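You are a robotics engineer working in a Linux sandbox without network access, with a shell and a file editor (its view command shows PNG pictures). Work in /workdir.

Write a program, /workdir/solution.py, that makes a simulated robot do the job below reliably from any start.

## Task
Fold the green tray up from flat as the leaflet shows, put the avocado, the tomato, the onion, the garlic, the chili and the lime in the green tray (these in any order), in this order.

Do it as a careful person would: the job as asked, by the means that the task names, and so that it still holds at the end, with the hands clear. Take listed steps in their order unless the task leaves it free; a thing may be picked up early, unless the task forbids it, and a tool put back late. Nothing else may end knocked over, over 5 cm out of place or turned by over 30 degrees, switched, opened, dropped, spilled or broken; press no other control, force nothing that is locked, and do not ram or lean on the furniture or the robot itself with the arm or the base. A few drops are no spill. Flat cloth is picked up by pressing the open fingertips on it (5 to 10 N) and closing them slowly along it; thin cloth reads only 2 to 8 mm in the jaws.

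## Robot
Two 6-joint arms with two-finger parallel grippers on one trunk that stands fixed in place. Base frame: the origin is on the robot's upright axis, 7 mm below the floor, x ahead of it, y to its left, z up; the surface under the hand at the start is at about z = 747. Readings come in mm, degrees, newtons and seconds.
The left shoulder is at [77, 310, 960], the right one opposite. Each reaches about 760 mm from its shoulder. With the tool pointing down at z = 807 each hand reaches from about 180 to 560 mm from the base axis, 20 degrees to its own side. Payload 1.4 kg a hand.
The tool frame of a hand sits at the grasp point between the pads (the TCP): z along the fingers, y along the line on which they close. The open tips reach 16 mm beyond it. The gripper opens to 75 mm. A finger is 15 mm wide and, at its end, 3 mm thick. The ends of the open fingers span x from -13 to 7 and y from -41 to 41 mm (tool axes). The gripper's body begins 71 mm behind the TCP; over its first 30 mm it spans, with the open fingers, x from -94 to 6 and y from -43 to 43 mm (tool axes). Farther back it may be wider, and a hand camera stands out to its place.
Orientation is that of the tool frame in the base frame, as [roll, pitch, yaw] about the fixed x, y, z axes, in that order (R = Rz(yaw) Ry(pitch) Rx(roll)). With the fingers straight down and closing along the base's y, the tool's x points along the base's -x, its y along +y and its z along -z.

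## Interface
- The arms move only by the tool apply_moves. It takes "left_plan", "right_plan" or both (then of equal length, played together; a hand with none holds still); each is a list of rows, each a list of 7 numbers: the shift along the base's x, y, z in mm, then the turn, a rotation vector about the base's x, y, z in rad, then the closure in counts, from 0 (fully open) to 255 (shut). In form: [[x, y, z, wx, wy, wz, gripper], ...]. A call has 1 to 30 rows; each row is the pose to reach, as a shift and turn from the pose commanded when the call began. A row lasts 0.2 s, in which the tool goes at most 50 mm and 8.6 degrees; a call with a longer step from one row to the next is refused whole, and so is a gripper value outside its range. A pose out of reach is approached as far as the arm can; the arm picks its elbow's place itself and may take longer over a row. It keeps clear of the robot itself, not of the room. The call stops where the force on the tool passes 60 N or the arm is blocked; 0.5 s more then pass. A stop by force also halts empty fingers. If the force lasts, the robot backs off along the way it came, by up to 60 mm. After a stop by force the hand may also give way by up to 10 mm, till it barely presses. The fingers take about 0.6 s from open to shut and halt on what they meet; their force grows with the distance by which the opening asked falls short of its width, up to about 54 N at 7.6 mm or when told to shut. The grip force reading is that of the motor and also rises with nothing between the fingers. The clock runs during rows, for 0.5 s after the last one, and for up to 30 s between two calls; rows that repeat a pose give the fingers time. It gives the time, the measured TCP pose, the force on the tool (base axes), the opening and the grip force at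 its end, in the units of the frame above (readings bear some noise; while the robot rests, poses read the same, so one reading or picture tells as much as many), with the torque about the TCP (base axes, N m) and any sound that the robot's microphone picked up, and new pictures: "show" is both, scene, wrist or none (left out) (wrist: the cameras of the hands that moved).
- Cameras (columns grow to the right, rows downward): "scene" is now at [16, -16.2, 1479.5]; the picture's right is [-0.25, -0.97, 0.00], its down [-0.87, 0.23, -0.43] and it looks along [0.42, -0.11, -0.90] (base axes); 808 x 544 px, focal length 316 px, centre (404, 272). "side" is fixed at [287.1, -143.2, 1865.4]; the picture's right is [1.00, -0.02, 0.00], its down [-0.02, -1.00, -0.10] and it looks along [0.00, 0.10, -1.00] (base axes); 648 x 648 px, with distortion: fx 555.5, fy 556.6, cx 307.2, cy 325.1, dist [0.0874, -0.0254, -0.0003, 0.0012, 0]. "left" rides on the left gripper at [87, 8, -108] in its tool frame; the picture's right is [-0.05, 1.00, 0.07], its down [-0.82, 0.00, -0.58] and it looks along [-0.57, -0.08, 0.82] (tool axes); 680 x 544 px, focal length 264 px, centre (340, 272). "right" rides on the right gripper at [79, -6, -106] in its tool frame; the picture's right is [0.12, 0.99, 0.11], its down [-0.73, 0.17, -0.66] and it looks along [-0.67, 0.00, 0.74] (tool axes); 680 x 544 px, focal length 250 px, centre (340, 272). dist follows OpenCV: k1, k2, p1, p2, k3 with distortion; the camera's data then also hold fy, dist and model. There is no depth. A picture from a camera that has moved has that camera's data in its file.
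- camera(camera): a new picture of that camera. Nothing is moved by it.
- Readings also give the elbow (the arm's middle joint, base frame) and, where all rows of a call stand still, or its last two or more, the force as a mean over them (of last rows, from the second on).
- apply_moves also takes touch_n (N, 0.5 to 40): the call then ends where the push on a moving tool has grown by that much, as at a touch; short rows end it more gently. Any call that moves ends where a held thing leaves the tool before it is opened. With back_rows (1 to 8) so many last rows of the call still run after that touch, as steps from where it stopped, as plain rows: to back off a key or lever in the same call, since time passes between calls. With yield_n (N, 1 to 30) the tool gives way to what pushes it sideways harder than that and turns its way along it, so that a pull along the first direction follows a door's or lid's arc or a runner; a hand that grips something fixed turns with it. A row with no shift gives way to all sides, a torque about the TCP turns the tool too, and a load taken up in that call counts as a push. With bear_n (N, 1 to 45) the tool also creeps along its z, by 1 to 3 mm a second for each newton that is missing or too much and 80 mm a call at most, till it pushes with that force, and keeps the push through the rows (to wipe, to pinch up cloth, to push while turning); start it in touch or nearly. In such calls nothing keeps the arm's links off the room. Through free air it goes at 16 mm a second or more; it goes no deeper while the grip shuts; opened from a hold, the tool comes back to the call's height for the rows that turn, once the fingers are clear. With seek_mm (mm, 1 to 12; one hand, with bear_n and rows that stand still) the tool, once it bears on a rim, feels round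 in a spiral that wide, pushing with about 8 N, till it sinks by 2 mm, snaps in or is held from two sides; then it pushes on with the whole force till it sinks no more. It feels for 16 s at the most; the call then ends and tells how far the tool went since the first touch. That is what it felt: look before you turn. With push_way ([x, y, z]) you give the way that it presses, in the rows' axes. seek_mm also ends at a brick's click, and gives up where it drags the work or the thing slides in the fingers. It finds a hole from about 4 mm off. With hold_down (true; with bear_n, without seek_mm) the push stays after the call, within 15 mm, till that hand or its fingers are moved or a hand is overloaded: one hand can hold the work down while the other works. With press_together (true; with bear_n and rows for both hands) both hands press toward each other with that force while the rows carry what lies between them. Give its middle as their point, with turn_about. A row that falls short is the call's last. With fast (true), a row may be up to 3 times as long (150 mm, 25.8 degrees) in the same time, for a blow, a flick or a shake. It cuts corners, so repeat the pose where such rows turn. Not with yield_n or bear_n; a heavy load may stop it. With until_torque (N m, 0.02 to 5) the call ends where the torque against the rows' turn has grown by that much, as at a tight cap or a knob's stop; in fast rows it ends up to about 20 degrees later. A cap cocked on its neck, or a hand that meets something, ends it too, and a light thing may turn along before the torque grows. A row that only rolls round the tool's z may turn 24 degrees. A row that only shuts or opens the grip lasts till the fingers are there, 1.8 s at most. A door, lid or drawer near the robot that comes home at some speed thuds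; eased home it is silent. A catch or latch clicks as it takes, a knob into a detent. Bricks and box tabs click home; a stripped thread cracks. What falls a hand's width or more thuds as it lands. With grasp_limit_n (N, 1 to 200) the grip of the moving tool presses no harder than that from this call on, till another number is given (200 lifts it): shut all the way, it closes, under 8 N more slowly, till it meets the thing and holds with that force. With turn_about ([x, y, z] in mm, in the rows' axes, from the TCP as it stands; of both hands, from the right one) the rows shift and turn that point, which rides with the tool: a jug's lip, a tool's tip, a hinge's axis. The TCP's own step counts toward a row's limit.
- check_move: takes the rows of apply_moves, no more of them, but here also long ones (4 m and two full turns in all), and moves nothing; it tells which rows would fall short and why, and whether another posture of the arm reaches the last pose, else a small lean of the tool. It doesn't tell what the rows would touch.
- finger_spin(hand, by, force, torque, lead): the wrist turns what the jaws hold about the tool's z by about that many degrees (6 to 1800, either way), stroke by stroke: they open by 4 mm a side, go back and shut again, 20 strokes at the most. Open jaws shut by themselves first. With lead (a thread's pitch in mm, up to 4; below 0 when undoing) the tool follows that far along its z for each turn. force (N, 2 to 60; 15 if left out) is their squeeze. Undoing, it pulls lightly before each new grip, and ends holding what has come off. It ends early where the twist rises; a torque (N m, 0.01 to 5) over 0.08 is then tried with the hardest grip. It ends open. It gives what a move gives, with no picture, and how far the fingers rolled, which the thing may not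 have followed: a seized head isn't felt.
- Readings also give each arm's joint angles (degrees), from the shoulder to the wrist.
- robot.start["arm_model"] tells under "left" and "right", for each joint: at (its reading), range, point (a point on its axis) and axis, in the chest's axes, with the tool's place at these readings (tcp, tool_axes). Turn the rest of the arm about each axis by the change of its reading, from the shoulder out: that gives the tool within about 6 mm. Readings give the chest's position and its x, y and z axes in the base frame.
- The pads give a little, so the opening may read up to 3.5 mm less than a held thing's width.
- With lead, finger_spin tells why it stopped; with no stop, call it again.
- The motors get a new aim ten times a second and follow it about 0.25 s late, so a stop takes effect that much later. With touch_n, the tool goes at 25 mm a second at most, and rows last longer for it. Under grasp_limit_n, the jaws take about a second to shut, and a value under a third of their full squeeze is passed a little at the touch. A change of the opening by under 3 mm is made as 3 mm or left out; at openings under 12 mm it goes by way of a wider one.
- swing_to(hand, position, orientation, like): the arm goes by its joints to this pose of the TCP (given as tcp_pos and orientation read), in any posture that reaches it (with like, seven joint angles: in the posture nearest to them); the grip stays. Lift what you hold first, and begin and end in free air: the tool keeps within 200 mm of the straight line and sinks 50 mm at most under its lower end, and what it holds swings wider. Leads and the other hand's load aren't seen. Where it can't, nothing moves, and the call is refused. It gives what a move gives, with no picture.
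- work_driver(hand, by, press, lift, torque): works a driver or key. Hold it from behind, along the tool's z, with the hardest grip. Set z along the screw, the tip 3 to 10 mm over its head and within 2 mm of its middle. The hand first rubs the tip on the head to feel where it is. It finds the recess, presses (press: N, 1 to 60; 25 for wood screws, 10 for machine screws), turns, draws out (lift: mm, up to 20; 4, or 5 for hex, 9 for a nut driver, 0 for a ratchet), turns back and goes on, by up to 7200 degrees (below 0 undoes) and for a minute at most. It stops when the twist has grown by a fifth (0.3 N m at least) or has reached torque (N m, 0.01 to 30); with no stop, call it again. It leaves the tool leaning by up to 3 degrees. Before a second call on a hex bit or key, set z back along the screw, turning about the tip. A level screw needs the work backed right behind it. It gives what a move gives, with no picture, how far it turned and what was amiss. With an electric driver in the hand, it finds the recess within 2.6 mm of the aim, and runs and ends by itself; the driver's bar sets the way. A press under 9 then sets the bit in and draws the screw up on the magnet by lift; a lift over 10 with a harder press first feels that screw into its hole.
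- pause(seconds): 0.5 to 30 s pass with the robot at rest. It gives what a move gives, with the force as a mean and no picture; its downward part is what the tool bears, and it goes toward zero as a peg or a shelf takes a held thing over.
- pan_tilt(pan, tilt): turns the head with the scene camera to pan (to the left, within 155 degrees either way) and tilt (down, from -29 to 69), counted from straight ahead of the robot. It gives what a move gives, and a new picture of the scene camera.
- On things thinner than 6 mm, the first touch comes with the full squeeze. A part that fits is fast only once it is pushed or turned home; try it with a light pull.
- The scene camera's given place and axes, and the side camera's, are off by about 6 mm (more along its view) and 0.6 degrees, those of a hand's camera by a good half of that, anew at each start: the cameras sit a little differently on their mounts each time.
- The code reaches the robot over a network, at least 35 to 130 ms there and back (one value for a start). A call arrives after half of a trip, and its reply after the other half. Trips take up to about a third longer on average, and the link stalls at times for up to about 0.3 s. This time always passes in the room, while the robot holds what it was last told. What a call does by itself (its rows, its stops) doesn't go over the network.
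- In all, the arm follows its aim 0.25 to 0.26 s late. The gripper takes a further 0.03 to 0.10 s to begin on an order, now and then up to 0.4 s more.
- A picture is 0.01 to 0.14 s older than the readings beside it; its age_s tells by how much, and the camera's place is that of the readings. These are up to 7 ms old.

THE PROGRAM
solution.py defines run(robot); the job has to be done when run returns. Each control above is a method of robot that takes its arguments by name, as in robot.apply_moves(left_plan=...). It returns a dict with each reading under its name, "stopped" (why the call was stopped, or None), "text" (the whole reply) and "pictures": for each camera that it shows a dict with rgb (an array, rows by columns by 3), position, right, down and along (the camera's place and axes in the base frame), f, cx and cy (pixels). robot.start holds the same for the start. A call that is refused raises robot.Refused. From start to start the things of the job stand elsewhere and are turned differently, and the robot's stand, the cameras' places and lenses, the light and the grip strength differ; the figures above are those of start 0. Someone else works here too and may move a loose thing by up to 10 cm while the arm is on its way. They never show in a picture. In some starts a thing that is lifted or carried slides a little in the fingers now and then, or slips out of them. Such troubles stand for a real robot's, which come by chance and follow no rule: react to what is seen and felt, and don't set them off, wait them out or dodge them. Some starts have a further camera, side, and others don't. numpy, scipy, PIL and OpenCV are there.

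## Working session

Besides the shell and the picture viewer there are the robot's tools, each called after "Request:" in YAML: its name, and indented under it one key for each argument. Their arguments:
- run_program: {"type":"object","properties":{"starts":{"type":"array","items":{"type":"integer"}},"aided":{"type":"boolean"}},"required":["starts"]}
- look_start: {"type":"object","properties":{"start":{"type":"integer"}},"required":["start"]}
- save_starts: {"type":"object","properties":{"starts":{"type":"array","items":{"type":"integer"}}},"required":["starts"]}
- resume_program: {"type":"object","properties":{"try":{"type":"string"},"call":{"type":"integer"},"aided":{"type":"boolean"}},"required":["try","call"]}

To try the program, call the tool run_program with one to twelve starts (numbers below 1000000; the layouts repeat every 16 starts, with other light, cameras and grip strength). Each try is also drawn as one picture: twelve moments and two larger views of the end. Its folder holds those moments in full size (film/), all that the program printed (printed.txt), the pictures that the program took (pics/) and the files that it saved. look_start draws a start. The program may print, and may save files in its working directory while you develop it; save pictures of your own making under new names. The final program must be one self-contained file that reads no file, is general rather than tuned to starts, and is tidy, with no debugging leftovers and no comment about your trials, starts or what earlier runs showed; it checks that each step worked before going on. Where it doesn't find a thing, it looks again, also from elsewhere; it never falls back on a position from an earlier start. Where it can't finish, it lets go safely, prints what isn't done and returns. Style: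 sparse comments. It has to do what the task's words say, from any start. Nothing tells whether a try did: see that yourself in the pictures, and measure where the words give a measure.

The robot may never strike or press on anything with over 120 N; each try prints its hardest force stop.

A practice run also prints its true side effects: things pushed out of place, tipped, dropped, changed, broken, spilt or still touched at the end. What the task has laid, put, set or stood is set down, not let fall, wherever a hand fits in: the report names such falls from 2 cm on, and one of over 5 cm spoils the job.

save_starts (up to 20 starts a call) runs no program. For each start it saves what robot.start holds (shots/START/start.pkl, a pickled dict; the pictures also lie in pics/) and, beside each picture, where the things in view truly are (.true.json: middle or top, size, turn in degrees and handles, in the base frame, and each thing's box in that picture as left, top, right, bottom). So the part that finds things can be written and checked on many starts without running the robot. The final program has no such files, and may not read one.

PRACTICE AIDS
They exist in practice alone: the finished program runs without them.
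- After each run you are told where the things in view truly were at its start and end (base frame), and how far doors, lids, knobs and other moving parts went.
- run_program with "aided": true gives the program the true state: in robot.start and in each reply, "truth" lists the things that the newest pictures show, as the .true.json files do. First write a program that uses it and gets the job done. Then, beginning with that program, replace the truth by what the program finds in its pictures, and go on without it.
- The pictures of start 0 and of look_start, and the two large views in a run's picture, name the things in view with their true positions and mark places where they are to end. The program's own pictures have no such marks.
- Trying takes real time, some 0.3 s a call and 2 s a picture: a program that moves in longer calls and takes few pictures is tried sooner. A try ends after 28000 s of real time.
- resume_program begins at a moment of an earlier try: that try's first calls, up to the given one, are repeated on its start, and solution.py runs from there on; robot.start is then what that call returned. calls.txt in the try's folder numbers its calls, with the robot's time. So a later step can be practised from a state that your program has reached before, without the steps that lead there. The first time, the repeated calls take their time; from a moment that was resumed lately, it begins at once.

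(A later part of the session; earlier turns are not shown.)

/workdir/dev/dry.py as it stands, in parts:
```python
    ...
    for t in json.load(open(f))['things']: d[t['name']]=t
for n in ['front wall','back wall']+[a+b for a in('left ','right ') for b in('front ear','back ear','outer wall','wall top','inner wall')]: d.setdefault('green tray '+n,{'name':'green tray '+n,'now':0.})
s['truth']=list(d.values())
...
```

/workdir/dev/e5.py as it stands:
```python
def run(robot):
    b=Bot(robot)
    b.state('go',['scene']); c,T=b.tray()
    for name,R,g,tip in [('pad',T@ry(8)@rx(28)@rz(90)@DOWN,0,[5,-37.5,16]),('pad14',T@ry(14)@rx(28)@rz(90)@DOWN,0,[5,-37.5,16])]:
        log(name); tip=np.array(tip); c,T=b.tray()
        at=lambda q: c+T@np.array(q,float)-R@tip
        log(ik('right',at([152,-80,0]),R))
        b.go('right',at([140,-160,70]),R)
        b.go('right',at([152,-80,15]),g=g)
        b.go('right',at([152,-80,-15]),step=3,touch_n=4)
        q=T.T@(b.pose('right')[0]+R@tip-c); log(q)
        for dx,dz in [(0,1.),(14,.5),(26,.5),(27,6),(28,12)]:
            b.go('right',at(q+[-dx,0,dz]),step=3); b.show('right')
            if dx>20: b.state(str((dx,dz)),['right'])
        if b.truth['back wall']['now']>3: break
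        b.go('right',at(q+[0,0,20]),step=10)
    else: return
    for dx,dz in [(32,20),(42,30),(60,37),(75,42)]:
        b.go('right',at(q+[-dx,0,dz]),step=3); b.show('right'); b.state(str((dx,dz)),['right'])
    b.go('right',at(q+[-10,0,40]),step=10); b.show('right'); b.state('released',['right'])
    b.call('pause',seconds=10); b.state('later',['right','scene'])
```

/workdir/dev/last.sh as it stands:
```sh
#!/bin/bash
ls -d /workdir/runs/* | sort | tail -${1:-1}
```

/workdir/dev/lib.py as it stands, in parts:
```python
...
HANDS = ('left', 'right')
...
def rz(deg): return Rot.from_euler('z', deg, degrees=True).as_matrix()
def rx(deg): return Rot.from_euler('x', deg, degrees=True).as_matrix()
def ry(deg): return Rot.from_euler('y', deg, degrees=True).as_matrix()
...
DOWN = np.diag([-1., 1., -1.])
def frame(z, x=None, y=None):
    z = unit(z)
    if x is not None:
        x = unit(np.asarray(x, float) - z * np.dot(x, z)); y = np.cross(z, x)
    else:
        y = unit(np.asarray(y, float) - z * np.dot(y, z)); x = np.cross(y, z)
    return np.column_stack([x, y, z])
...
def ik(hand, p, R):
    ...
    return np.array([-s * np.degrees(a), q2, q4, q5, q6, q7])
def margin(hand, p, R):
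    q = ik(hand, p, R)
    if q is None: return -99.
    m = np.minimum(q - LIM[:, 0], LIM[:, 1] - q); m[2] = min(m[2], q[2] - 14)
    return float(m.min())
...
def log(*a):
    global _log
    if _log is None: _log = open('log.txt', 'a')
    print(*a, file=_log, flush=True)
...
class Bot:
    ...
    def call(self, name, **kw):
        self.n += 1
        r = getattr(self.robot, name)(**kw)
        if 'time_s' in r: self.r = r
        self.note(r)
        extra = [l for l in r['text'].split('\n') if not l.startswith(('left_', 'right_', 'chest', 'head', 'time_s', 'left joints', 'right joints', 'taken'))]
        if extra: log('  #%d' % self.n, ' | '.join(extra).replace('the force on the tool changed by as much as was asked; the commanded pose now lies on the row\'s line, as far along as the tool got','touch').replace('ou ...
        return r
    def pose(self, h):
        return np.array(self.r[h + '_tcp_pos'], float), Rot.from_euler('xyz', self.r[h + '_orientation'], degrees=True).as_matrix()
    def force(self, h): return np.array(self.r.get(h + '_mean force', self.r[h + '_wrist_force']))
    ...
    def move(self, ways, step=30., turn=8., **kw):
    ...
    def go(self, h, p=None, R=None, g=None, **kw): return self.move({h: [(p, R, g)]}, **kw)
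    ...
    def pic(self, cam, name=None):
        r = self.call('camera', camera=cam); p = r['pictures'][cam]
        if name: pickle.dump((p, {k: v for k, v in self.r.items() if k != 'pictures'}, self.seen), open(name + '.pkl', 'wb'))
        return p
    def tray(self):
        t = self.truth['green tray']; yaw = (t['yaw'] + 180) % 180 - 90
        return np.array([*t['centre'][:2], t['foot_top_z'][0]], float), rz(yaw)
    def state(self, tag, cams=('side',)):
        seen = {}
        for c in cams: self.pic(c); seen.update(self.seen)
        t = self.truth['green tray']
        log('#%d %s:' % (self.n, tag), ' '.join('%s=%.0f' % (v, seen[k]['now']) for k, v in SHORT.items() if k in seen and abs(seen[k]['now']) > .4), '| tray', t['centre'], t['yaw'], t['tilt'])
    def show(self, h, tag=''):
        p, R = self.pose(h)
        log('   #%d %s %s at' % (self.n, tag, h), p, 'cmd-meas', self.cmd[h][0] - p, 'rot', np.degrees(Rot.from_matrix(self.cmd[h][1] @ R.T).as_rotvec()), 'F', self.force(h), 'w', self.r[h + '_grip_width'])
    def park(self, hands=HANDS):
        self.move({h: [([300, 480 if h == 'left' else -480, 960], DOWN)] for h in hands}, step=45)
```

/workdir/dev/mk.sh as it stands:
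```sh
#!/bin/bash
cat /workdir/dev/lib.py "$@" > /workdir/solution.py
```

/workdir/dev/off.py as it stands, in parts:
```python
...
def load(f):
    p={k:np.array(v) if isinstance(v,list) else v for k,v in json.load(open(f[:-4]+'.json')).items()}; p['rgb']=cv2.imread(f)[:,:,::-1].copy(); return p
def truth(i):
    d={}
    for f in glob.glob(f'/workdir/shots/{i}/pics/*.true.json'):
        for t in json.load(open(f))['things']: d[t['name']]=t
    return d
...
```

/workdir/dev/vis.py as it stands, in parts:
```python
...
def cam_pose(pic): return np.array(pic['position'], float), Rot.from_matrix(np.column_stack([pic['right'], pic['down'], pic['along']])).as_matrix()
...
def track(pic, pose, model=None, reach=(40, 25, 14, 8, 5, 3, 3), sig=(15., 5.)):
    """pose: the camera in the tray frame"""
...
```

View /workdir/view/a.png

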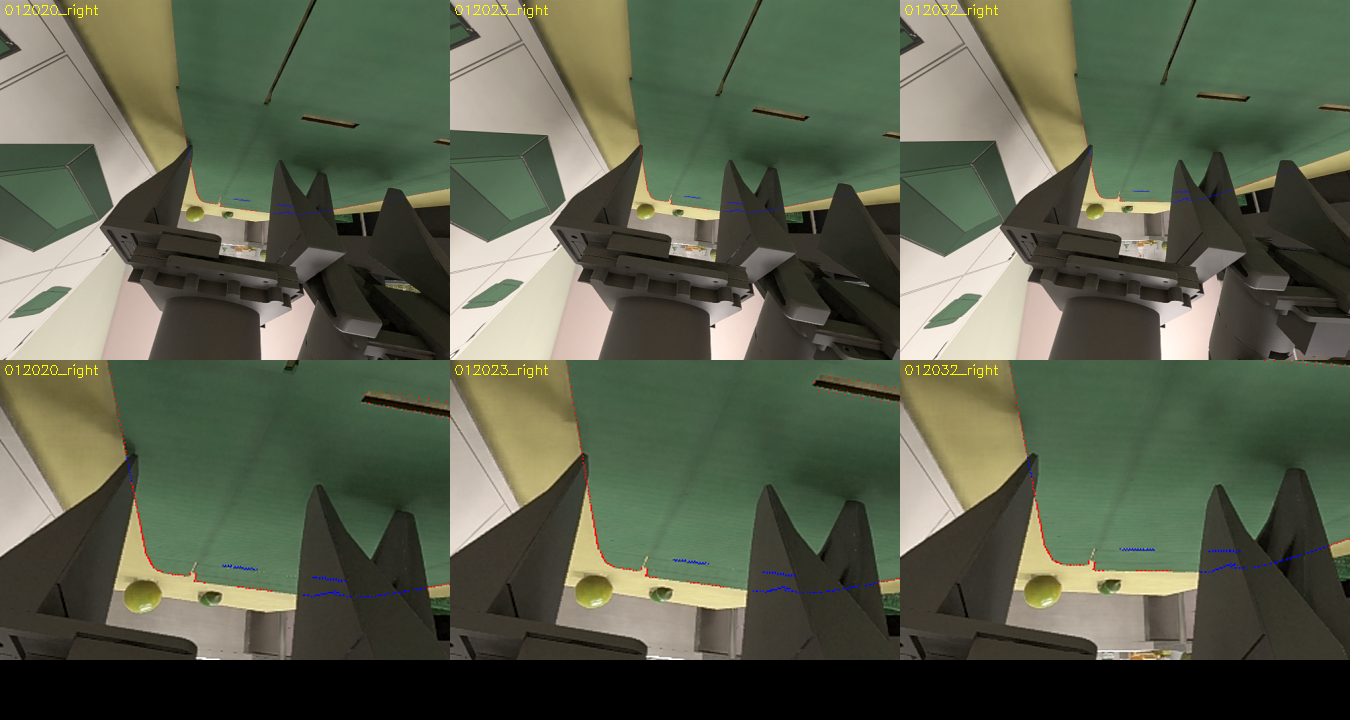

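```bash
cd /workdir/dev && head -16 ../runs/012_start0/calls.txt | tr '\n' ';'; sed -i 's#cat /workdir/dev/lib.py#cat /workdir/dev/lib.py /workdir/dev/vis.py#' mk.sh && cat >> vis.py <<'EOF'
def see(b, h, c, T, pic=None, model=None):
    """true tool pose in the tray frame"""
    pic = pic or b.pic(h); cc, Rc = cam_pose(pic); p, R = b.pose(h)
    r = track(pic, (T.T @ (cc - c), T.T @ Rc), model)
    if r is None: return T.T @ (p - c), T.T @ R, 0
    c1, R1 = r['pose']
    return c1 + R1 @ Rc.T @ (p - cc), R1 @ Rc.T @ R, r['good']
EOF
python3 - <<'EOF'
s=open('lib.py').read()
s=s.replace("p = r['pictures'][cam]\n","p = self.last = r['pictures'][cam]\n")
s=s.replace("""    def show(self, h, tag=''):
        p, R = self.pose(h)
""","""    def show(self, h, tag=''):
        p, R = self.pose(h)
        with open('stiff.pk', 'ab') as f: pickle.dump((h, self.cmd[h], (p, R), self.force(h), self.r[h + '_moment'], self.r[h + '_joint angles']), f)
""")
open('lib.py','w').write(s)
EOF
cat > e6.py <<'EOF'
def run(robot):
    b=Bot(robot)
    b.state('go',['right']); c,T=b.tray()
    R=T@ry(8)@rx(28)@rz(90)@DOWN; tip=np.array([5,-37.5,16]); q=np.array([152.6,-81.1,-3.1])
    at=lambda q: c+T@np.array(q,float)-R@tip
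    b.cmd['right']=(at(q+[-26,0,.5]),R)
    def rep(tag):
        b.show('right'); b.state(tag,['right']); p,Q,n=see(b,'right',c,T,b.last); log('      tip',p+Q@tip,'tilt',np.degrees(np.arcsin(Q[2,1])).round(1),n)
    for dx,dz,t in [(34,-1,14),(42,-1,18),(42,3,18),(42,7,18),(43,12,18),(45,18,18)]:
        R=T@ry(t)@rx(28)@rz(90)@DOWN
        b.go('right',at(q+[-dx,0,dz]),R,step=2,turn=1.5); rep(str((dx,dz)))
    if b.truth['back wall']['now']<3: return
    for dx,dz in [(50,28),(60,35),(75,40)]:
        b.go('right',at(q+[-dx,0,dz]),step=3); rep(str((dx,dz)))
    b.go('right',at(q+[-20,0,40]),step=10); b.state('released',['right'])
    b.call('pause',seconds=10); b.state('later',['right','scene'])
EOF
./mk.sh e6.py; python3 dry.py 0
```

```text
1 1.3 s pan_tilt;2 3.5 s apply_moves;3 5.2 s swing_to;4 6.6 s apply_moves;5 7.6 s apply_moves;6 8.4 s apply_moves;7 8.4 s camera;8 11.7 s apply_moves;9 13.0 s apply_moves;10 15.4 s apply_moves;11 16.2 s apply_moves;12 17.7 s apply_moves;13 19.1 s apply_moves;14 19.2 s camera;15 20.2 s apply_moves;16 20.3 s camera;dry ok; []
```

Request:
resume_program:
  try: "012_start0"
  call: 13
  aided: true

```text
start 0: the program ran to its end; ended at 27 s after 13 calls; force stops 0; side effects: kit tray is still touched; picture: runs/013_start0/film.png
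truly, at the start (base frame, mm): green tray middle [370.0, -15.0, 748.0], turned -85.0 degrees; avocado middle [597.0, 242.0, 775.0], turned 74.0 degrees; green tray inside top [374.0, -14.0, 750.0], turned -85.0 degrees; tomato middle [350.0, -342.0, 767.0], turned -90.0 degrees; onion middle [455.0, -477.0, 772.0], turned -125.0 degrees; garlic middle [223.0, -307.0, 768.0], turned -151.0 degrees; chili middle [387.0, 342.0, 758.0], turned -102.0 degrees; lime middle [492.0, 311.0, 770.0], turned 25.0 degrees; green tray right front ear middle [272.0, -192.0, 748.0], turned to 0.0 degrees (shut 90.0, open 0.0); green tray right outer wall middle [383.0, -174.0, 748.0], turned to 0.0 degrees (shut 90.0, open 0.0); green tray right wall top middle [385.0, -204.0, 748.0], turned to 0.0 degrees (shut 90.0, open 0.0); green tray front wall middle [257.0, -24.0, 748.0], turned to 0.0 degrees (shut 90.0, open 0.0); green tray right inner wall middle [388.0, -233.0, 748.0], turned to 0.0 degrees (shut 90.0, open 0.0); green tray left inner wall middle [352.0, 204.0, 748.0], turned to 0.0 degrees (shut 90.0, open 0.0); green tray right back ear middle [495.0, -174.0, 748.0], turned to 0.0 degrees (shut 90.0, open 0.0); green tray left wall top middle [354.0, 175.0, 748.0], turned to 0.0 degrees (shut 90.0, open 0.0)
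truly, at the end (base frame, mm): green tray middle [370.0, -15.0, 748.0], turned -85.0 degrees; avocado middle [597.0, 242.0, 775.0], turned 74.0 degrees; green tray inside top [374.0, -14.0, 750.0], turned -85.0 degrees; tomato middle [350.0, -342.0, 767.0], turned -90.0 degrees; onion middle [455.0, -477.0, 772.0], turned -125.0 degrees; garlic middle [223.0, -307.0, 768.0], turned -151.0 degrees; chili middle [387.0, 342.0, 758.0], turned -102.0 degrees; lime middle [492.0, 311.0, 770.0], turned 25.0 degrees; green tray back wall middle [482.0, -5.0, 748.0], turned to -0.0 degrees (shut 90.0, open 0.0); green tray right back ear middle [495.0, -174.0, 748.0], turned to 0.0 degrees (shut 90.0, open 0.0); green tray front wall middle [257.0, -24.0, 748.0], turned to 0.0 degrees (shut 90.0, open 0.0); green tray right outer wall middle [383.0, -174.0, 748.0], turned to 0.0 degrees (shut 90.0, open 0.0); green tray right front ear middle [272.0, -192.0, 748.0], turned to 0.0 degrees (shut 90.0, open 0.0); green tray right wall top middle [385.0, -204.0, 748.0], turned to -0.0 degrees (shut 90.0, open 0.0); green tray right inner wall middle [388.0, -233.0, 748.0], turned to -0.0 degrees (shut 90.0, open 0.0); leaflet middle [654.0, -95.0, 880.0], turned -89.0 degrees
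truly, parts that move: green tray right front ear turns from 90 (shut) to 0 (open) degrees: 0 at the start, 0 to 0 on the way, 0 at the end; green tray right outer wall turns from 90 (shut) to 0 (open) degrees: 0 at the start, 0 to 0 on the way, 0 at the end; green tray right wall top turns from 90 (shut) to 0 (open) degrees: 0 at the start, 0 to 0 on the way, -0 at the end; green tray front wall turns from 90 (shut) to 0 (open) degrees: 0 at the start, 0 to 0 on the way, 0 at the end; green tray right inner wall turns from 90 (shut) to 0 (open) degrees: 0 at the start, 0 to 0 on the way, -0 at the end; green tray left inner wall turns from 90 (shut) to 0 (open) degrees: 0 at the start, 0 to 0 on the way, 0 at the end; green tray right back ear turns from 90 (shut) to 0 (open) degrees: 0 at the start, 0 to 0 on the way, 0 at the end; green tray left wall top turns from 90 (shut) to 0 (open) degrees: 0 at the start, 0 to 0 on the way, 0 at the end
```

```bash
cd /workdir; cat $(dev/last.sh)/log.txt
```

```text
#1 go:  | tray [370.0, -15.0, 748.0] -85.0 0
   #2  right at [474.8 -89.5 766.9] cmd-meas [-11.6  -1.9   1.1] rot [-0.4  3.  -0.7] F [-0.5 -0.3  1.5] w 75.0
#3 (34, -1):  | tray [370.0, -15.0, 748.0] -85.0 0
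      tip [140.7 -76.6  -0.1] tilt 5.7 217
   #4  right at [474.5 -87.9 768.9] cmd-meas [-17.4  -4.    1.3] rot [-1.4  4.6 -0.9] F [1.  0.2 1. ] w 75.0
#5 (42, -1):  | tray [370.0, -15.0, 748.0] -85.0 0
      tip [140.2 -75.5  -0.1] tilt 7.8 213
   #6  right at [474.8 -88.5 769.9] cmd-meas [-17.7  -3.4   4.3] rot [-1.5  4.7 -0.9] F [ 7.6  0.9 -0.6] w 75.0
#7 (42, 3):  | tray [370.0, -15.0, 748.0] -85.0 0
      tip [140.2 -76.1   0.1] tilt 7.8 214
   #8  right at [467.6 -90.6 774.5] cmd-meas [-10.5  -1.3   3.7] rot [-0.7  2.7 -0.7] F [2.1 0.7 1.2] w 75.0
#9 (42, 7):  | tray [370.0, -15.0, 748.0] -85.0 0
      tip [132.1 -77.9   3.1] tilt 9.9 213
   #10  right at [457.6 -93.4 780.3] cmd-meas [-1.5  1.4  2.9] rot [ 0.3  0.4 -0.2] F [ 1.8  0.1 -1.3] w 75.0
#11 (43, 12):  | tray [370.0, -15.0, 748.0] -85.0 0
      tip [119.3 -80.6   6.3] tilt 12.6 218
   #12  right at [457.7 -92.4 786.4] cmd-meas [-3.6  0.2  2.8] rot [ 0.1  0.8 -0.1] F [ 3.7  1.2 -0.9] w 75.0
#13 (45, 18):  | tray [370.0, -15.0, 748.0] -85.0 0
      tip [119.8 -79.6  12.9] tilt 12.1 213
```

```bash
cd /workdir/dev && python3 - <<'EOF'
s=open('lib.py').read()
s=s.replace("def margin(hand","""def fk(hand, q):
    s = 1 if hand == 'left' else -1
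    a = -s * np.radians(q[0]); u = np.array([np.cos(a), np.sin(a), 0]); n = np.array([-u[1], u[0], 0]); up = np.array([0, 0, 1.])
    way = lambda d: u * np.sin(np.radians(d)) + up * np.cos(np.radians(d))
    p1 = np.array([60, 300. * s, 960]); p2 = p1 + 20 * u; p3 = p2 + 264 * way(q[1]); p4 = p3 + 252.3 * way(q[1] + q[2] - 13.76)
    pit = q[1] + q[2] + q[3]; w = p4 + 74 * way(pit); a6 = way(pit - 90)
    z = way(pit) * np.sin(np.radians(q[4])) - s * n * np.cos(np.radians(q[4]))
    R = frame(z, x=-a6) @ rz(-s * q[5])
    return w + 166.3 * z + 44.5 * R[:, 0], R, np.array([p1, p2, p3, p4, w, w]), np.array([-s * up, n, n, n, s * a6, -s * z])
def jac(hand, q, point=None):
    p, R, P, A = fk(hand, q)
    return np.vstack([np.cross(A, (p if point is None else point) - P).T / 1000, A.T])
KJ = np.array([80, 80, 80, 10, 10, 10.])
def loaded(hand, p, R, point, F):
    q = ik(hand, p, R)
    return fk(hand, q + np.degrees(jac(hand, q, point)[:3].T @ F / KJ))[:2]
def margin(hand""")
open('lib.py','w').write(s)
EOF
cat > stiff.py <<'EOF'
from lib import *
import glob
np.set_printoptions(precision=2)
D=[]
for fn in glob.glob('../runs/*/stiff.pk'):
    f=open(fn,'rb')
    while 1:
        try: h,cmd,me,F,M,q=pickle.load(f)
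        except EOFError: break
        qc,qm=ik(h,*cmd),ik(h,*me)
        if qc is None or qm is None: continue
        D.append((np.radians(qc-qm),-jac(h,qm).T@np.r_[F,M]))
D=np.array(D); print(len(D))
for j in range(6):
    x,y=D[:,0,j],D[:,1,j]; k=x@y/(x@x); print(j,'K %.1f'%k,'res %.2f'%np.std(y-k*x),'max dq %.1f'%np.degrees(abs(x).max()))
EOF
python3 -c "
from lib import *
for h in HANDS:
    q=np.array([20,40,80,30,60,-50.]);p,R,_,_=fk(h,q);print(ik(h,p,R))
    J=jac(h,q);print(max(abs((fk(h,q+d*.01)[0]-p)/np.radians(.01)/1000-J[:3,i]).max() for i,d in enumerate(np.eye(6))))
"; python3 stiff.py
cat > e7.py <<'EOF'
def run(robot):
    b=Bot(robot)
    b.state('go',['scene']); c,T=b.tray()
    tip=np.array([0.5,-38.5,16])
    def rep(tag):
        b.show('right'); b.state(tag,['right']); p,Q,n=see(b,'right',c,T,b.last); log('      tip',p+Q@tip,'tilt',np.degrees(np.arcsin(Q[2,:2])).round(1),n); return p+Q@tip
    def to(q,F=(0,0,0),**kw):
        P=c+T@np.array(q,float); b.go('right',*loaded('right',P-R@tip,R,P,T@np.array(F,float)),**kw)
    for t in (25,50):
        R=T@rx(t)@DOWN
        to([-10,-255,80]); to([-10,-255,10]); to([-10,-255,-15],step=3,touch_n=6)
        q=T.T@(b.pose('right')[0]+b.pose('right')[1]@tip-c); s=rep('down'); q[1]+=-243.5-s[1]
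        for dy,dz,F in [(0,0,(0,4,-1)),(0,0,(0,10,0)),(0,3,(0,10,2)),(0,8,(0,10,3)),(2,16,(0,8,3))]:
            to(q+[0,dy,dz],F,step=2,turn=1); rep(str((dy,dz,F)))
        if max(b.truth['right '+k]['now'] for k in ('inner wall','outer wall','wall top'))>2: break
EOF
./mk.sh e7.py; python3 dry.py 0
```

```text
[ 20.  40.  80.  30.  60. -50.]
4.1424635958714484e-05
[ 20.  40.  80.  30.  60. -50.]
4.1424635958714484e-05
6
0 K 224.8 res 0.29 max dq 0.2
1 K 44.5 res 0.43 max dq 0.3
2 K -174.6 res 0.54 max dq 0.4
3 K 14.2 res 0.59 max dq 4.5
4 K 9.4 res 0.13 max dq 0.7
5 K 9.7 res 0.10 max dq 1.3
dry ok; []
```

Request:
resume_program:
  try: "010_start0"
  call: 6
  aided: true

```text
start 0: the program ran to its end; ended at 42 s after 29 calls; force stops 0; side effects: kit tray is still touched; picture: runs/014_start0/film.png
truly, at the start (base frame, mm): green tray middle [370.0, -15.0, 748.0], turned -85.0 degrees; avocado middle [597.0, 242.0, 775.0], turned 74.0 degrees; green tray inside top [374.0, -14.0, 750.0], turned -85.0 degrees; tomato middle [350.0, -342.0, 767.0], turned -90.0 degrees; onion middle [455.0, -477.0, 772.0], turned -125.0 degrees; garlic middle [223.0, -307.0, 768.0], turned -151.0 degrees; chili middle [387.0, 342.0, 758.0], turned -102.0 degrees; lime middle [492.0, 311.0, 770.0], turned 25.0 degrees; green tray right front ear middle [272.0, -192.0, 748.0], turned to 0.0 degrees (shut 90.0, open 0.0); green tray right outer wall middle [383.0, -174.0, 748.0], turned to 0.0 degrees (shut 90.0, open 0.0); green tray right wall top middle [385.0, -204.0, 748.0], turned to 0.0 degrees (shut 90.0, open 0.0); green tray front wall middle [257.0, -24.0, 748.0], turned to 0.0 degrees (shut 90.0, open 0.0); green tray right inner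 wall middle [388.0, -233.0, 748.0], turned to 0.0 degrees (shut 90.0, open 0.0); green tray left inner wall middle [352.0, 204.0, 748.0], turned to 0.0 degrees (shut 90.0, open 0.0); green tray right back ear middle [495.0, -174.0, 748.0], turned to 0.0 degrees (shut 90.0, open 0.0); green tray left wall top middle [354.0, 175.0, 748.0], turned to 0.0 degrees (shut 90.0, open 0.0)
truly, at the end (base frame, mm): green tray middle [372.0, 3.0, 748.0], turned -87.0 degrees; avocado middle [597.0, 242.0, 775.0], turned 74.0 degrees; green tray inside top [376.0, 4.0, 750.0], turned -87.0 degrees; tomato middle [350.0, -342.0, 767.0], turned -90.0 degrees; onion middle [455.0, -477.0, 772.0], turned -125.0 degrees; garlic middle [223.0, -307.0, 768.0], turned -151.0 degrees; chili middle [387.0, 342.0, 758.0], turned -102.0 degrees; lime middle [492.0, 311.0, 770.0], turned 25.0 degrees; green tray right inner wall middle [385.0, -215.0, 748.0], turned to -0.0 degrees (shut 90.0, open 0.0); green tray right wall top middle [383.0, -186.0, 748.0], turned to 0.0 degrees (shut 90.0, open 0.0); green tray right outer wall middle [381.0, -156.0, 748.0], turned to 0.0 degrees (shut 90.0, open 0.0); green tray front wall middle [259.0, -3.0, 748.0], turned to 0.0 degrees (shut 90.0, open 0.0); green tray right front ear middle [270.0, -172.0, 748.0], turned to 0.0 degrees (shut 90.0, open 0.0); green tray right back ear middle [493.0, -159.0, 748.0], turned to 0.0 degrees (shut 90.0, open 0.0); green tray back wall middle [485.0, 10.0, 748.0], turned to 0.0 degrees (shut 90.0, open 0.0); green tray left outer wall middle [362.0, 163.0, 748.0], turned to 0.0 degrees (shut 90.0, open 0.0)
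truly, parts that move: green tray right front ear turns from 90 (shut) to 0 (open) degrees: 0 at the start, 0 to 0 on the way, 0 at the end; green tray right outer wall turns from 90 (shut) to 0 (open) degrees: 0 at the start, 0 to 0 on the way, 0 at the end; green tray right wall top turns from 90 (shut) to 0 (open) degrees: 0 at the start, -0.1 to 0 on the way, 0 at the end; green tray front wall turns from 90 (shut) to 0 (open) degrees: 0 at the start, 0 to 0 on the way, 0 at the end; green tray right inner wall turns from 90 (shut) to 0 (open) degrees: 0 at the start, 0 to 0.1 on the way, -0 at the end; green tray left inner wall turns from 90 (shut) to 0 (open) degrees: 0 at the start, 0 to 0 on the way, 0 at the end; green tray right back ear turns from 90 (shut) to 0 (open) degrees: 0 at the start, 0 to 0 on the way, 0 at the end; green tray left wall top turns from 90 (shut) to 0 (open) degrees: 0 at the start, 0 to 0 on the way, 0 at the end
```

```bash
cd /workdir; cat $(dev/last.sh)/log.txt; cd dev; python3 stiff.py
```

```text
#1 go:  | tray [370.0, -15.0, 748.0] -85.0 0
  #4 stopped in row 6 (right hand): touch
   #4  right at [ 381.2 -242.2  779.4] cmd-meas [-0.9  0.4  0. ] rot [ 0.  -0.1 -0. ] F [-0.8 -0.7  2. ] w 75.0
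#5 down:  | tray [370.0, -15.0, 748.0] -85.0 0
      tip [  -8.3 -256.6    2.1] tilt [-5.2 24.6] 204
   #6  right at [ 378.4 -227.5  780.4] cmd-meas [-2.4 14.4  2.6] rot [ 3.9  0.9 -0.8] F [ 3.  -8.1  9.6] w 75.0
#7 (0, 0, (0, 4, -1)):  | tray [370.0, -15.0, 748.0] -85.0 0
      tip [  -9.2 -244.3    3.4] tilt [-5.1 24.5] 204
   #8  right at [ 370.3 -190.3  793.9] cmd-meas [-0.2  1.8  1.1] rot [ 0.3  0.3 -0.2] F [ 0.2 -0.1 -0.6] w 75.0
#9 (0, 0, (0, 10, 0)):  | tray [371.0, -9.0, 748.0] -86.0 0
      tip [ -16.1 -204.3   11. ] tilt [-4.1 35. ] 281
   #10  right at [ 370.8 -188.2  800.7] cmd-meas [-0.3  0.9  1.4] rot [ 0.2  0.  -0. ] F [-0.6 -0.6 -0.8] w 75.0
#11 (0, 3, (0, 10, 2)):  | tray [371.0, -9.0, 748.0] -86.0 0
      tip [ -16.  -201.2   17.1] tilt [-3.8 35.6] 263
   #12  right at [ 370.1 -187.8  806.8] cmd-meas [0.6 1.1 2.4] rot [ 0.4  0.1 -0.2] F [ 0.3  0.1 -0.5] w 75.0
#13 (0, 8, (0, 10, 3)):  | tray [371.0, -9.0, 748.0] -86.0 0
      tip [ -16.5 -201.3   23.4] tilt [-3.9 35.6] 259
   #14  right at [ 372.8 -192.1  812.9] cmd-meas [-0.1 -0.4  0.8] rot [-0.4 -0.1  0. ] F [ 1.   0.  -0.5] w 75.0
#15 (2, 16, (0, 8, 3)):  | tray [371.0, -9.0, 748.0] -86.0 0
      tip [ -13.9 -205.    30.1] tilt [-4.3 34.3] 240
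  #18 stopped in row 4 (right hand): touch
   #18  right at [ 381.3 -257.   793.4] cmd-meas [ 0.4 -0.4  0. ] rot [-0.3 -0.2  0.3] F [ 1.1 -1.  -0.1] w 75.0
#19 down:  | tray [371.0, -9.0, 748.0] -86.0 0
      tip [  -9.2 -263.4    2.3] tilt [-6.8 49.1] 363
   #20  right at [ 376.4 -230.3  795.1] cmd-meas [-0.7  5.2  3. ] rot [ 1.5  0.6 -0.5] F [ 2.4 -3.4  0.9] w 75.0
#21 (0, 0, (0, 4, -1)):  | tray [372.0, -1.0, 748.0] -86.0 0
      tip [ -11.4 -244.2    4.1] tilt [-6.5 50.1] 348
   #22  right at [ 370.7 -205.8  812.1] cmd-meas [-0.2  0.3  1.9] rot [ 0.2  0.3 -0.1] F [-0.7  0.3  1.2] w 75.0
#23 (0, 0, (0, 10, 0)):  | tray [372.0, 3.0, 748.0] -87.0 0
      tip [ -18.5 -217.    19.6] tilt [-4.1 58. ] 339
   #24  right at [ 370.1 -204.2  822.7] cmd-meas [0.6 0.8 1.1] rot [0.1 0.1 0.1] F [ 2.  -1.4 -1.7] w 75.0
#25 (0, 3, (0, 10, 2)):  | tray [372.0, 3.0, 748.0] -87.0 0
      tip [ -20.2 -213.4   29.1] tilt [-3.3 59.3] 331
   #26  right at [ 371.  -202.1  829.9] cmd-meas [-0.1 -0.3  2.3] rot [ 0.3  0.1 -0.3] F [-0.1 -0.4 -2.1] w 75.0
#27 (0, 8, (0, 10, 3)):  | tray [372.0, 3.0, 748.0] -87.0 0
      tip [ -19.8 -211.9   36.7] tilt [-2.9 59.8] 311
   #28  right at [ 372.3 -206.2  834. ] cmd-meas [-0.  -0.1  1.8] rot [-0.2 -0.1  0. ] F [-0.4  1.4 -0.7] w 75.0
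#29 (2, 16, (0, 8, 3)):  | tray [372.0, 3.0, 748.0] -87.0 0
      tip [ -18.1 -215.5   41.3] tilt [-3.6 58.5] 297
18
0 K 240.0 res 0.33 max dq 0.6
1 K 101.4 res 0.70 max dq 0.4
2 K -6.9 res 0.78 max dq 0.4
3 K 14.3 res 0.39 max dq 4.5
4 K 14.2 res 0.14 max dq 4.0
5 K 9.2 res 0.08 max dq 1.3
```

```bash
cd /workdir/dev && sed -i 's/KJ = np.array(\[80, 80, 80, 10, 10, 10.\])/KJ = np.array([250, 250, 250, 14, 14, 10.])/' lib.py && cat >> vis.py <<'EOF'
class Hand:
    """moves a point of the tool in the tray frame, corrected by the last look"""
    def __init__(self, b, h):
        self.b, self.h = b, h; self.dp = np.zeros(3); self.dR = np.eye(3); self.tip = np.array([.5, 0, 16]); self.R = DOWN
    def true(self):
        p, R = self.b.pose(self.h); c, T = self.b.tray(); Q = T.T @ R @ self.dR
        return T.T @ (p + self.dp - c) + Q @ self.tip, Q
    def look(self, tag='', keep=True, model=None):
        b = self.b; b.state(tag, [self.h]); c, T = b.tray(); p, R = b.pose(self.h)
        q, Q, n = see(b, self.h, c, T, b.last, model)
        if keep and n > 40: self.dp = c + T @ q - p; self.dR = R.T @ T @ Q
        log('      tip', q + Q @ self.tip, 'tilt', np.degrees(np.arcsin(Q[2, :2])), n, 'lag', T.T @ (b.cmd[self.h][0] - p), 'F', T.T @ b.force(self.h))
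        return q + Q @ self.tip
    def way(self, q, F=None, R=None, g=None, step=None):
        if R is not None: self.R = R
        c, T = self.b.tray(); P = c + T @ np.array(q, float) - self.dp; p = P - T @ self.R @ self.tip; R = T @ self.R @ self.dR.T
        if F is not None: p, R = loaded(self.h, p, R, P, T @ np.array(F, float))
        return (p, R, g) if step is None else (p, R, g, step)
    def to(self, q, F=None, R=None, g=None, **kw): return self.b.move({self.h: [self.way(q, F, R, g)]}, **kw)
EOF
cat > e8.py <<'EOF'
def run(robot):
    b=Bot(robot); b.call('pan_tilt',pan=0,tilt=62); b.park()
    L,H=Hand(b,'left'),Hand(b,'right')
    L.to([0,30,60],R=rx(-25)@rz(-90)@DOWN); L.look(); L.to([0,30,10]); L.look(); L.to([0,30,-10],step=4); L.look(keep=False)
    H.tip=np.array([0.5,-37.5,16])
    for t,N,st in [(4,3,10),(4,6,10),(10,4,10),(4,4,2)]:
        log('trial',t,N,st)
        H.to([0,-252,40],R=rx(t)@DOWN); H.look(); H.to([0,-250,6]); H.look(); H.to([0,-250,-2],step=3); s=H.look('down')
        H.to([0,-243.5,s[2]-.5],(0,N,0),step=4); H.look('push',keep=False)
        H.to([0,-242,14],(0,N,1),step=st); H.look('lift',keep=False)
        if max(b.truth['right '+k]['now'] for k in ('inner wall','outer wall','wall top'))>2: break
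EOF
./mk.sh e8.py; python3 dry.py 0
```

```text
dry ok; []
```

Request:
run_program:
  starts: [0]
  aided: true

```text
start 0: the program ran to its end; ended at 18 s after 18 calls; force stops 0; side effects: kit tray is still touched; kit tray right inner is still touched; picture: runs/015_start0/film.png
truly, at the start (base frame, mm): green tray middle [370.0, -15.0, 748.0], turned -85.0 degrees; avocado middle [597.0, 242.0, 775.0], turned 74.0 degrees; green tray inside top [374.0, -14.0, 750.0], turned -85.0 degrees; tomato middle [350.0, -342.0, 767.0], turned -90.0 degrees; onion middle [455.0, -477.0, 772.0], turned -125.0 degrees; garlic middle [223.0, -307.0, 768.0], turned -151.0 degrees; chili middle [387.0, 342.0, 758.0], turned -102.0 degrees; lime middle [492.0, 311.0, 770.0], turned 25.0 degrees; green tray right front ear middle [272.0, -192.0, 748.0], turned to 0.0 degrees (shut 90.0, open 0.0); green tray right outer wall middle [383.0, -174.0, 748.0], turned to 0.0 degrees (shut 90.0, open 0.0); green tray right wall top middle [385.0, -204.0, 748.0], turned to 0.0 degrees (shut 90.0, open 0.0); green tray front wall middle [257.0, -24.0, 748.0], turned to 0.0 degrees (shut 90.0, open 0.0); green tray right inner wall middle [388.0, -233.0, 748.0], turned to 0.0 degrees (shut 90.0, open 0.0); green tray left inner wall middle [352.0, 204.0, 748.0], turned to 0.0 degrees (shut 90.0, open 0.0); green tray right back ear middle [495.0, -174.0, 748.0], turned to 0.0 degrees (shut 90.0, open 0.0); green tray left wall top middle [354.0, 175.0, 748.0], turned to 0.0 degrees (shut 90.0, open 0.0)
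truly, at the end (base frame, mm): green tray middle [370.0, -15.0, 748.0], turned -85.0 degrees; avocado middle [597.0, 242.0, 775.0], turned 74.0 degrees; green tray inside top [374.0, -14.0, 750.0], turned -85.0 degrees; tomato middle [350.0, -342.0, 767.0], turned -90.0 degrees; onion middle [455.0, -477.0, 772.0], turned -125.0 degrees; garlic middle [223.0, -307.0, 768.0], turned -151.0 degrees; chili middle [387.0, 342.0, 758.0], turned -102.0 degrees; lime middle [492.0, 311.0, 770.0], turned 25.0 degrees; green tray right inner wall middle [388.0, -233.0, 756.0], turned to 1.3 degrees (shut 90.0, open 0.0); green tray right wall top middle [385.0, -204.0, 752.0], turned to 1.7 degrees (shut 90.0, open 0.0); green tray right outer wall middle [383.0, -174.0, 750.0], turned to 3.9 degrees (shut 90.0, open 0.0); green tray right back ear middle [495.0, -174.0, 748.0], turned to 0.0 degrees (shut 90.0, open 0.0); green tray back wall middle [482.0, -6.0, 748.0], turned to 0.0 degrees (shut 90.0, open 0.0); green tray front wall middle [257.0, -24.0, 748.0], turned to 0.0 degrees (shut 90.0, open 0.0); green tray left outer wall middle [357.0, 145.0, 748.0], turned to 0.0 degrees (shut 90.0, open 0.0); green tray right front ear middle [272.0, -192.0, 748.0], turned to 0.0 degrees (shut 90.0, open 0.0)
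truly, parts that move: green tray right front ear turns from 90 (shut) to 0 (open) degrees: 0 at the start, 0 to 0 on the way, 0 at the end; green tray right outer wall turns from 90 (shut) to 0 (open) degrees: 0 at the start, 0 to 3.9 on the way, 3.9 at the end; green tray right wall top turns from 90 (shut) to 0 (open) degrees: 0 at the start, 0 to 1.7 on the way, 1.7 at the end; green tray front wall turns from 90 (shut) to 0 (open) degrees: 0 at the start, 0 to 0 on the way, 0 at the end; green tray right inner wall turns from 90 (shut) to 0 (open) degrees: 0 at the start, 0 to 1.3 on the way, 1.3 at the end; green tray left inner wall turns from 90 (shut) to 0 (open) degrees: 0 at the start, 0 to 0 on the way, 0 at the end; green tray right back ear turns from 90 (shut) to 0 (open) degrees: 0 at the start, 0 to 0 on the way, 0 at the end; green tray left wall top turns from 90 (shut) to 0 (open) degrees: 0 at the start, 0 to 0 on the way, 0 at the end
```

```bash
cd /workdir; cat $(dev/last.sh)/log.txt
```

```text
#4 :  | tray [370.0, -15.0, 748.0] -85.0 0
      tip [-1.1 45.2 58.1] tilt [-23.9  -5. ] 258 lag [ 0.8 -0.5  0.2] F [-2.5  2.5 -0.2]
#6 :  | tray [370.0, -15.0, 748.0] -85.0 0
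      tip [ 0.2 30.5  8.6] tilt [-24.7  -0. ] 209 lag [ 0.6  0.6 -0.8] F [ 0.1 -0.   2.2]
#8 :  | tray [370.0, -15.0, 748.0] -85.0 0
      tip [ 0.2 34.2  8.1] tilt [-25.2   0. ] 188 lag [  2.3  -2.4 -10.2] F [-6.6  9.3 32.5]
trial 4 3 10
#10 :  | tray [370.0, -15.0, 748.0] -85.0 0
      tip [  -1.  -251.1   42.8] tilt [-3.8  4. ] 176 lag [ 0.8  0.2 -0.4] F [-3.   0.2  1. ]
#12 :  | tray [370.0, -15.0, 748.0] -85.0 0
      tip [  -0.2 -250.1    6.7] tilt [0.2 4.1] 171 lag [ 0.7  0.7 -1.5] F [-3.1 -0.2  0.7]
#14 down:  | tray [370.0, -15.0, 748.0] -85.0 0
      tip [   0.5 -250.4    1.4] tilt [0. 4.] 168 lag [-0.3  0.1 -2.8] F [-0.1  0.1  6.5]
#16 push:  | tray [370.0, -15.0, 748.0] -85.0 0
      tip [  -0.  -243.4    1.7] tilt [0.1 4.1] 167 lag [ 0.5  6.4 -0.8] F [ 2.6 -2.1  4.5]
#18 lift: Ro=4 Rt=2 Ri=1 | tray [370.0, -15.0, 748.0] -85.0 0
      tip [   0.  -242.5   10.7] tilt [-0.5  4. ] 145 lag [-0.1  7.6  2.2] F [ 0.6 -2.2 -1.4]
```

```bash
cd /workdir/dev && cat > e9.py <<'EOF'
def run(robot):
    b=Bot(robot); H=Hand(b,'right'); H.tip=np.array([0.5,-37.5,16]); H.R=rx(4)@DOWN
    H.look(); b.cmd['right']=H.way([0,-242,14],(0,3,1))[:2]
    pol=lambda r,a: [0,-133.3-r*np.cos(np.radians(a)),1.5+r*np.sin(np.radians(a))]
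    b.move({'right':[H.way(pol(110,14),(0,3,1),R=rx(12)@DOWN),H.way(pol(108,22),(0,3,1),R=rx(22)@DOWN),H.way(pol(104,30),(0,3,1),R=rx(30)@DOWN)]},step=6,turn=3); H.look('30',False)
    H.to(pol(135,25)); H.look('rel',False)
    b.call('pause',seconds=10); b.state('later',['right'])
    a0=b.truth['right outer wall']['now']
    if a0<6: return
    H.tip=np.array([0.5,3,16])
    H.to([0,-270,4],g=255,R=rx(50)@DOWN); H.to([0,-235,4]); H.look('under',False)
    for a in (60,90,120,150):
        b.move({'right':[H.way(pol(80 if a<70 else 45,x)) for x in range(10 if a<70 else a-60,a+1,10)]},step=10); H.look(str(a),False)
        b.move({'right':[H.way(pol(80 if a<70 else 50,x)) for x in range(a,max(a-80,9),-10)]},step=20); b.state('rel',['right'])
    b.call('pause',seconds=20); b.state('later',['right'])
EOF
./mk.sh e9.py; python3 dry.py 0
```

```text
dry ok; []
```

Request:
resume_program:
  try: "015_start0"
  call: 18
  aided: true

```text
start 0: the program ran to its end; ended at 33 s after 7 calls; force stops 0; side effects: kit tray is still touched; picture: runs/016_start0/film.png
truly, at the start (base frame, mm): green tray middle [370.0, -15.0, 748.0], turned -85.0 degrees; avocado middle [597.0, 242.0, 775.0], turned 74.0 degrees; green tray inside top [374.0, -14.0, 750.0], turned -85.0 degrees; tomato middle [350.0, -342.0, 767.0], turned -90.0 degrees; onion middle [455.0, -477.0, 772.0], turned -125.0 degrees; garlic middle [223.0, -307.0, 768.0], turned -151.0 degrees; chili middle [387.0, 342.0, 758.0], turned -102.0 degrees; lime middle [492.0, 311.0, 770.0], turned 25.0 degrees; green tray right front ear middle [272.0, -192.0, 748.0], turned to 0.0 degrees (shut 90.0, open 0.0); green tray right outer wall middle [383.0, -174.0, 748.0], turned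 to 0.0 degrees (shut 90.0, open 0.0); green tray right wall top middle [385.0, -204.0, 748.0], turned to 0.0 degrees (shut 90.0, open 0.0); green tray front wall middle [257.0, -24.0, 748.0], turned to 0.0 degrees (shut 90.0, open 0.0); green tray right inner wall middle [388.0, -233.0, 748.0], turned to 0.0 degrees (shut 90.0, open 0.0); green tray left inner wall middle [352.0, 204.0, 748.0], turned to 0.0 degrees (shut 90.0, open 0.0); green tray right back ear middle [495.0, -174.0, 748.0], turned to 0.0 degrees (shut 90.0, open 0.0); green tray left wall top middle [354.0, 175.0, 748.0], turned to 0.0 degrees (shut 90.0, open 0.0)
truly, at the end (base frame, mm): green tray middle [370.0, -15.0, 748.0], turned -85.0 degrees; avocado middle [597.0, 242.0, 775.0], turned 74.0 degrees; green tray inside top [374.0, -15.0, 750.0], turned -85.0 degrees; tomato middle [350.0, -342.0, 767.0], turned -90.0 degrees; onion middle [455.0, -477.0, 772.0], turned -125.0 degrees; garlic middle [223.0, -307.0, 768.0], turned -151.0 degrees; chili middle [387.0, 342.0, 758.0], turned -102.0 degrees; lime middle [492.0, 311.0, 770.0], turned 25.0 degrees; green tray right inner wall middle [388.0, -233.0, 749.0], turned to 0.1 degrees (shut 90.0, open 0.0); green tray right wall top middle [385.0, -204.0, 749.0], turned to 0.2 degrees (shut 90.0, open 0.0); green tray right outer wall middle [383.0, -174.0, 749.0], turned to 0.2 degrees (shut 90.0, open 0.0); green tray back wall middle [483.0, -6.0, 748.0], turned to 0.0 degrees (shut 90.0, open 0.0); green tray front wall middle [257.0, -24.0, 748.0], turned to 0.0 degrees (shut 90.0, open 0.0); green tray left outer wall middle [357.0, 145.0, 748.0], turned to 0.0 degrees (shut 90.0, open 0.0); green tray right back ear middle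 [495.0, -174.0, 748.0], turned to 0.0 degrees (shut 90.0, open 0.0); green tray left wall top middle [354.0, 174.0, 748.0], turned to -0.0 degrees (shut 90.0, open 0.0)
truly, parts that move: green tray right front ear turns from 90 (shut) to 0 (open) degrees: 0 at the start, 0 to 0 on the way, 0 at the end; green tray right outer wall turns from 90 (shut) to 0 (open) degrees: 0 at the start, 0 to 3.9 on the way, 0.2 at the end; green tray right wall top turns from 90 (shut) to 0 (open) degrees: 0 at the start, 0 to 1.7 on the way, 0.2 at the end; green tray front wall turns from 90 (shut) to 0 (open) degrees: 0 at the start, 0 to 0 on the way, 0 at the end; green tray right inner wall turns from 90 (shut) to 0 (open) degrees: 0 at the start, 0 to 1.3 on the way, 0.1 at the end; green tray left inner wall turns from 90 (shut) to 0 (open) degrees: 0 at the start, 0 to 0 on the way, 0 at the end; green tray right back ear turns from 90 (shut) to 0 (open) degrees: 0 at the start, 0 to 0 on the way, 0 at the end; green tray left wall top turns from 90 (shut) to 0 (open) degrees: 0 at the start, 0 to 0 on the way, -0 at the end
```

```bash
cd /workdir; cat $(dev/last.sh)/log.txt
```

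```text
#1 : Ro=4 Rt=2 Ri=1 | tray [370.0, -15.0, 748.0] -85.0 0
      tip [  -0.1 -242.    11.3] tilt [-0.5  4. ] 145 lag [0. 0. 0.] F [-0.3 -2.4 -0.5]
#3 30:  | tray [370.0, -15.0, 748.0] -85.0 0
      tip [  -1.7 -215.5   53.4] tilt [-0.2 31.6] 284 lag [-0.2  0.7  3. ] F [ 3.4 -0.5 -0.7]
#5 rel:  | tray [370.0, -15.0, 748.0] -85.0 0
      tip [   0.  -257.9   55.7] tilt [-0.7 29.5] 300 lag [ 0.4 -0.5  1.8] F [-1.7  0.8  0. ]
#7 later:  | tray [370.0, -15.0, 748.0] -85.0 0
```

```bash
cd /workdir/dev && python3 - <<'EOF'
s=open('e9.py').read()
i=s.index("    b.move({'right':[H.way(pol(110,14)"); j=s.index("    H.to(pol(135,25))")
s=s[:i]+"""    H.to([0,-242,14],(0,6,1),step=3); H.look('6N',False)
    for r,a in [(110,12),(109,18),(107,25),(104,35)]:
        H.to(pol(r,a),(0,6,1),step=3); H.look(str(a),False)
"""+s[j:]
open('e9.py','w').write(s)
EOF
./mk.sh e9.py; python3 dry.py 0
```

```text
dry ok; []
```

Request:
resume_program:
  try: "015_start0"
  call: 18
  aided: true

```text
start 0: the program ran to its end; ended at 38 s after 15 calls; force stops 0; side effects: kit tray is still touched; picture: runs/017_start0/film.png
truly, at the start (base frame, mm): green tray middle [370.0, -15.0, 748.0], turned -85.0 degrees; avocado middle [597.0, 242.0, 775.0], turned 74.0 degrees; green tray inside top [374.0, -14.0, 750.0], turned -85.0 degrees; tomato middle [350.0, -342.0, 767.0], turned -90.0 degrees; onion middle [455.0, -477.0, 772.0], turned -125.0 degrees; garlic middle [223.0, -307.0, 768.0], turned -151.0 degrees; chili middle [387.0, 342.0, 758.0], turned -102.0 degrees; lime middle [492.0, 311.0, 770.0], turned 25.0 degrees; green tray right front ear middle [272.0, -192.0, 748.0], turned to 0.0 degrees (shut 90.0, open 0.0); green tray right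 outer wall middle [383.0, -174.0, 748.0], turned to 0.0 degrees (shut 90.0, open 0.0); green tray right wall top middle [385.0, -204.0, 748.0], turned to 0.0 degrees (shut 90.0, open 0.0); green tray front wall middle [257.0, -24.0, 748.0], turned to 0.0 degrees (shut 90.0, open 0.0); green tray right inner wall middle [388.0, -233.0, 748.0], turned to 0.0 degrees (shut 90.0, open 0.0); green tray left inner wall middle [352.0, 204.0, 748.0], turned to 0.0 degrees (shut 90.0, open 0.0); green tray right back ear middle [495.0, -174.0, 748.0], turned to 0.0 degrees (shut 90.0, open 0.0); green tray left wall top middle [354.0, 175.0, 748.0], turned to 0.0 degrees (shut 90.0, open 0.0)
truly, at the end (base frame, mm): green tray middle [370.0, -15.0, 748.0], turned -85.0 degrees; avocado middle [597.0, 242.0, 775.0], turned 74.0 degrees; green tray inside top [374.0, -15.0, 750.0], turned -85.0 degrees; tomato middle [350.0, -342.0, 767.0], turned -90.0 degrees; onion middle [455.0, -477.0, 772.0], turned -125.0 degrees; garlic middle [223.0, -307.0, 768.0], turned -151.0 degrees; chili middle [387.0, 342.0, 758.0], turned -102.0 degrees; lime middle [492.0, 311.0, 770.0], turned 25.0 degrees; green tray right inner wall middle [388.0, -233.0, 751.0], turned to -1.5 degrees (shut 90.0, open 0.0); green tray right wall top middle [385.0, -204.0, 749.0], turned to 5.5 degrees (shut 90.0, open 0.0); green tray right outer wall middle [383.0, -174.0, 749.0], turned to 0.2 degrees (shut 90.0, open 0.0); green tray back wall middle [483.0, -6.0, 748.0], turned to 0.0 degrees (shut 90.0, open 0.0); green tray front wall middle [257.0, -24.0, 748.0], turned to 0.0 degrees (shut 90.0, open 0.0); green tray left outer wall middle [357.0, 145.0, 748.0], turned to 0.0 degrees (shut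 90.0, open 0.0); green tray right back ear middle [495.0, -174.0, 748.0], turned to 0.0 degrees (shut 90.0, open 0.0); green tray right front ear middle [272.0, -193.0, 748.0], turned to 0.0 degrees (shut 90.0, open 0.0)
truly, parts that move: green tray right front ear turns from 90 (shut) to 0 (open) degrees: 0 at the start, 0 to 0 on the way, 0 at the end; green tray right outer wall turns from 90 (shut) to 0 (open) degrees: 0 at the start, 0 to 14.4 on the way, 0.2 at the end; green tray right wall top turns from 90 (shut) to 0 (open) degrees: 0 at the start, 0 to 25.2 on the way, 5.5 at the end; green tray front wall turns from 90 (shut) to 0 (open) degrees: 0 at the start, 0 to 0 on the way, 0 at the end; green tray right inner wall turns from 90 (shut) to 0 (open) degrees: 0 at the start, -1.5 to 14.2 on the way, -1.5 at the end; green tray left inner wall turns from 90 (shut) to 0 (open) degrees: 0 at the start, 0 to 0 on the way, 0 at the end; green tray right back ear turns from 90 (shut) to 0 (open) degrees: 0 at the start, 0 to 0 on the way, 0 at the end; green tray left wall top turns from 90 (shut) to 0 (open) degrees: 0 at the start, 0 to 0 on the way, 0 at the end
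```

```bash
cd /workdir; cat $(dev/last.sh)/log.txt
```

```text
#1 : Ro=4 Rt=2 Ri=1 | tray [370.0, -15.0, 748.0] -85.0 0
      tip [  -0.1 -241.8   10.9] tilt [-0.5  4. ] 146 lag [0. 0. 0.] F [-0.2 -2.5 -0.7]
#3 6N: Ro=4 Rt=2 Ri=2 | tray [370.0, -15.0, 748.0] -85.0 0
      tip [   0.1 -241.6   13.2] tilt [-0.4  3.8] 143 lag [ 0.6 15.6  3.8] F [-1.5 -5.7  0.2]
#5 12: Ro=7 Rt=4 Ri=4 | tray [370.0, -15.0, 748.0] -85.0 0
      tip [   0.3 -240.4   21.7] tilt [-0.4  3.9] 144 lag [ 0.7 15.6  5.4] F [-0.6 -5.  -0.5]
#7 18: Ro=9 Rt=8 Ri=8 | tray [370.0, -15.0, 748.0] -85.0 0
      tip [   0.8 -238.5   34.2] tilt [0.6 4.1] 144 lag [ 0.8 16.2  5. ] F [ 0.1 -5.7  0.3]
#9 25: Ro=13 Rt=12 Ri=11 | tray [370.0, -15.0, 748.0] -85.0 0
      tip [   3.2 -235.6   50.7] tilt [2.6 3.7] 123 lag [ 1.  17.4  4.6] F [ 1.1 -5.7 -0.4]
#11 35: Ro=14 Rt=25 Ri=14 | tray [370.0, -15.0, 748.0] -85.0 0
      tip [   1.7 -220.7   62.9] tilt [1.4 3.2] 123 lag [ 1.2 17.1  4.2] F [-0.1 -4.9 -0.9]
#13 rel: Rt=6 Ri=-2 | tray [370.0, -15.0, 748.0] -85.0 0
      tip [  -0.3 -255.5   58.1] tilt [0.3 4. ] 173 lag [-0.3  0.4  2.1] F [ 1.   0.8 -0.3]
#15 later: Rt=6 Ri=-2 | tray [370.0, -15.0, 748.0] -85.0 0
```

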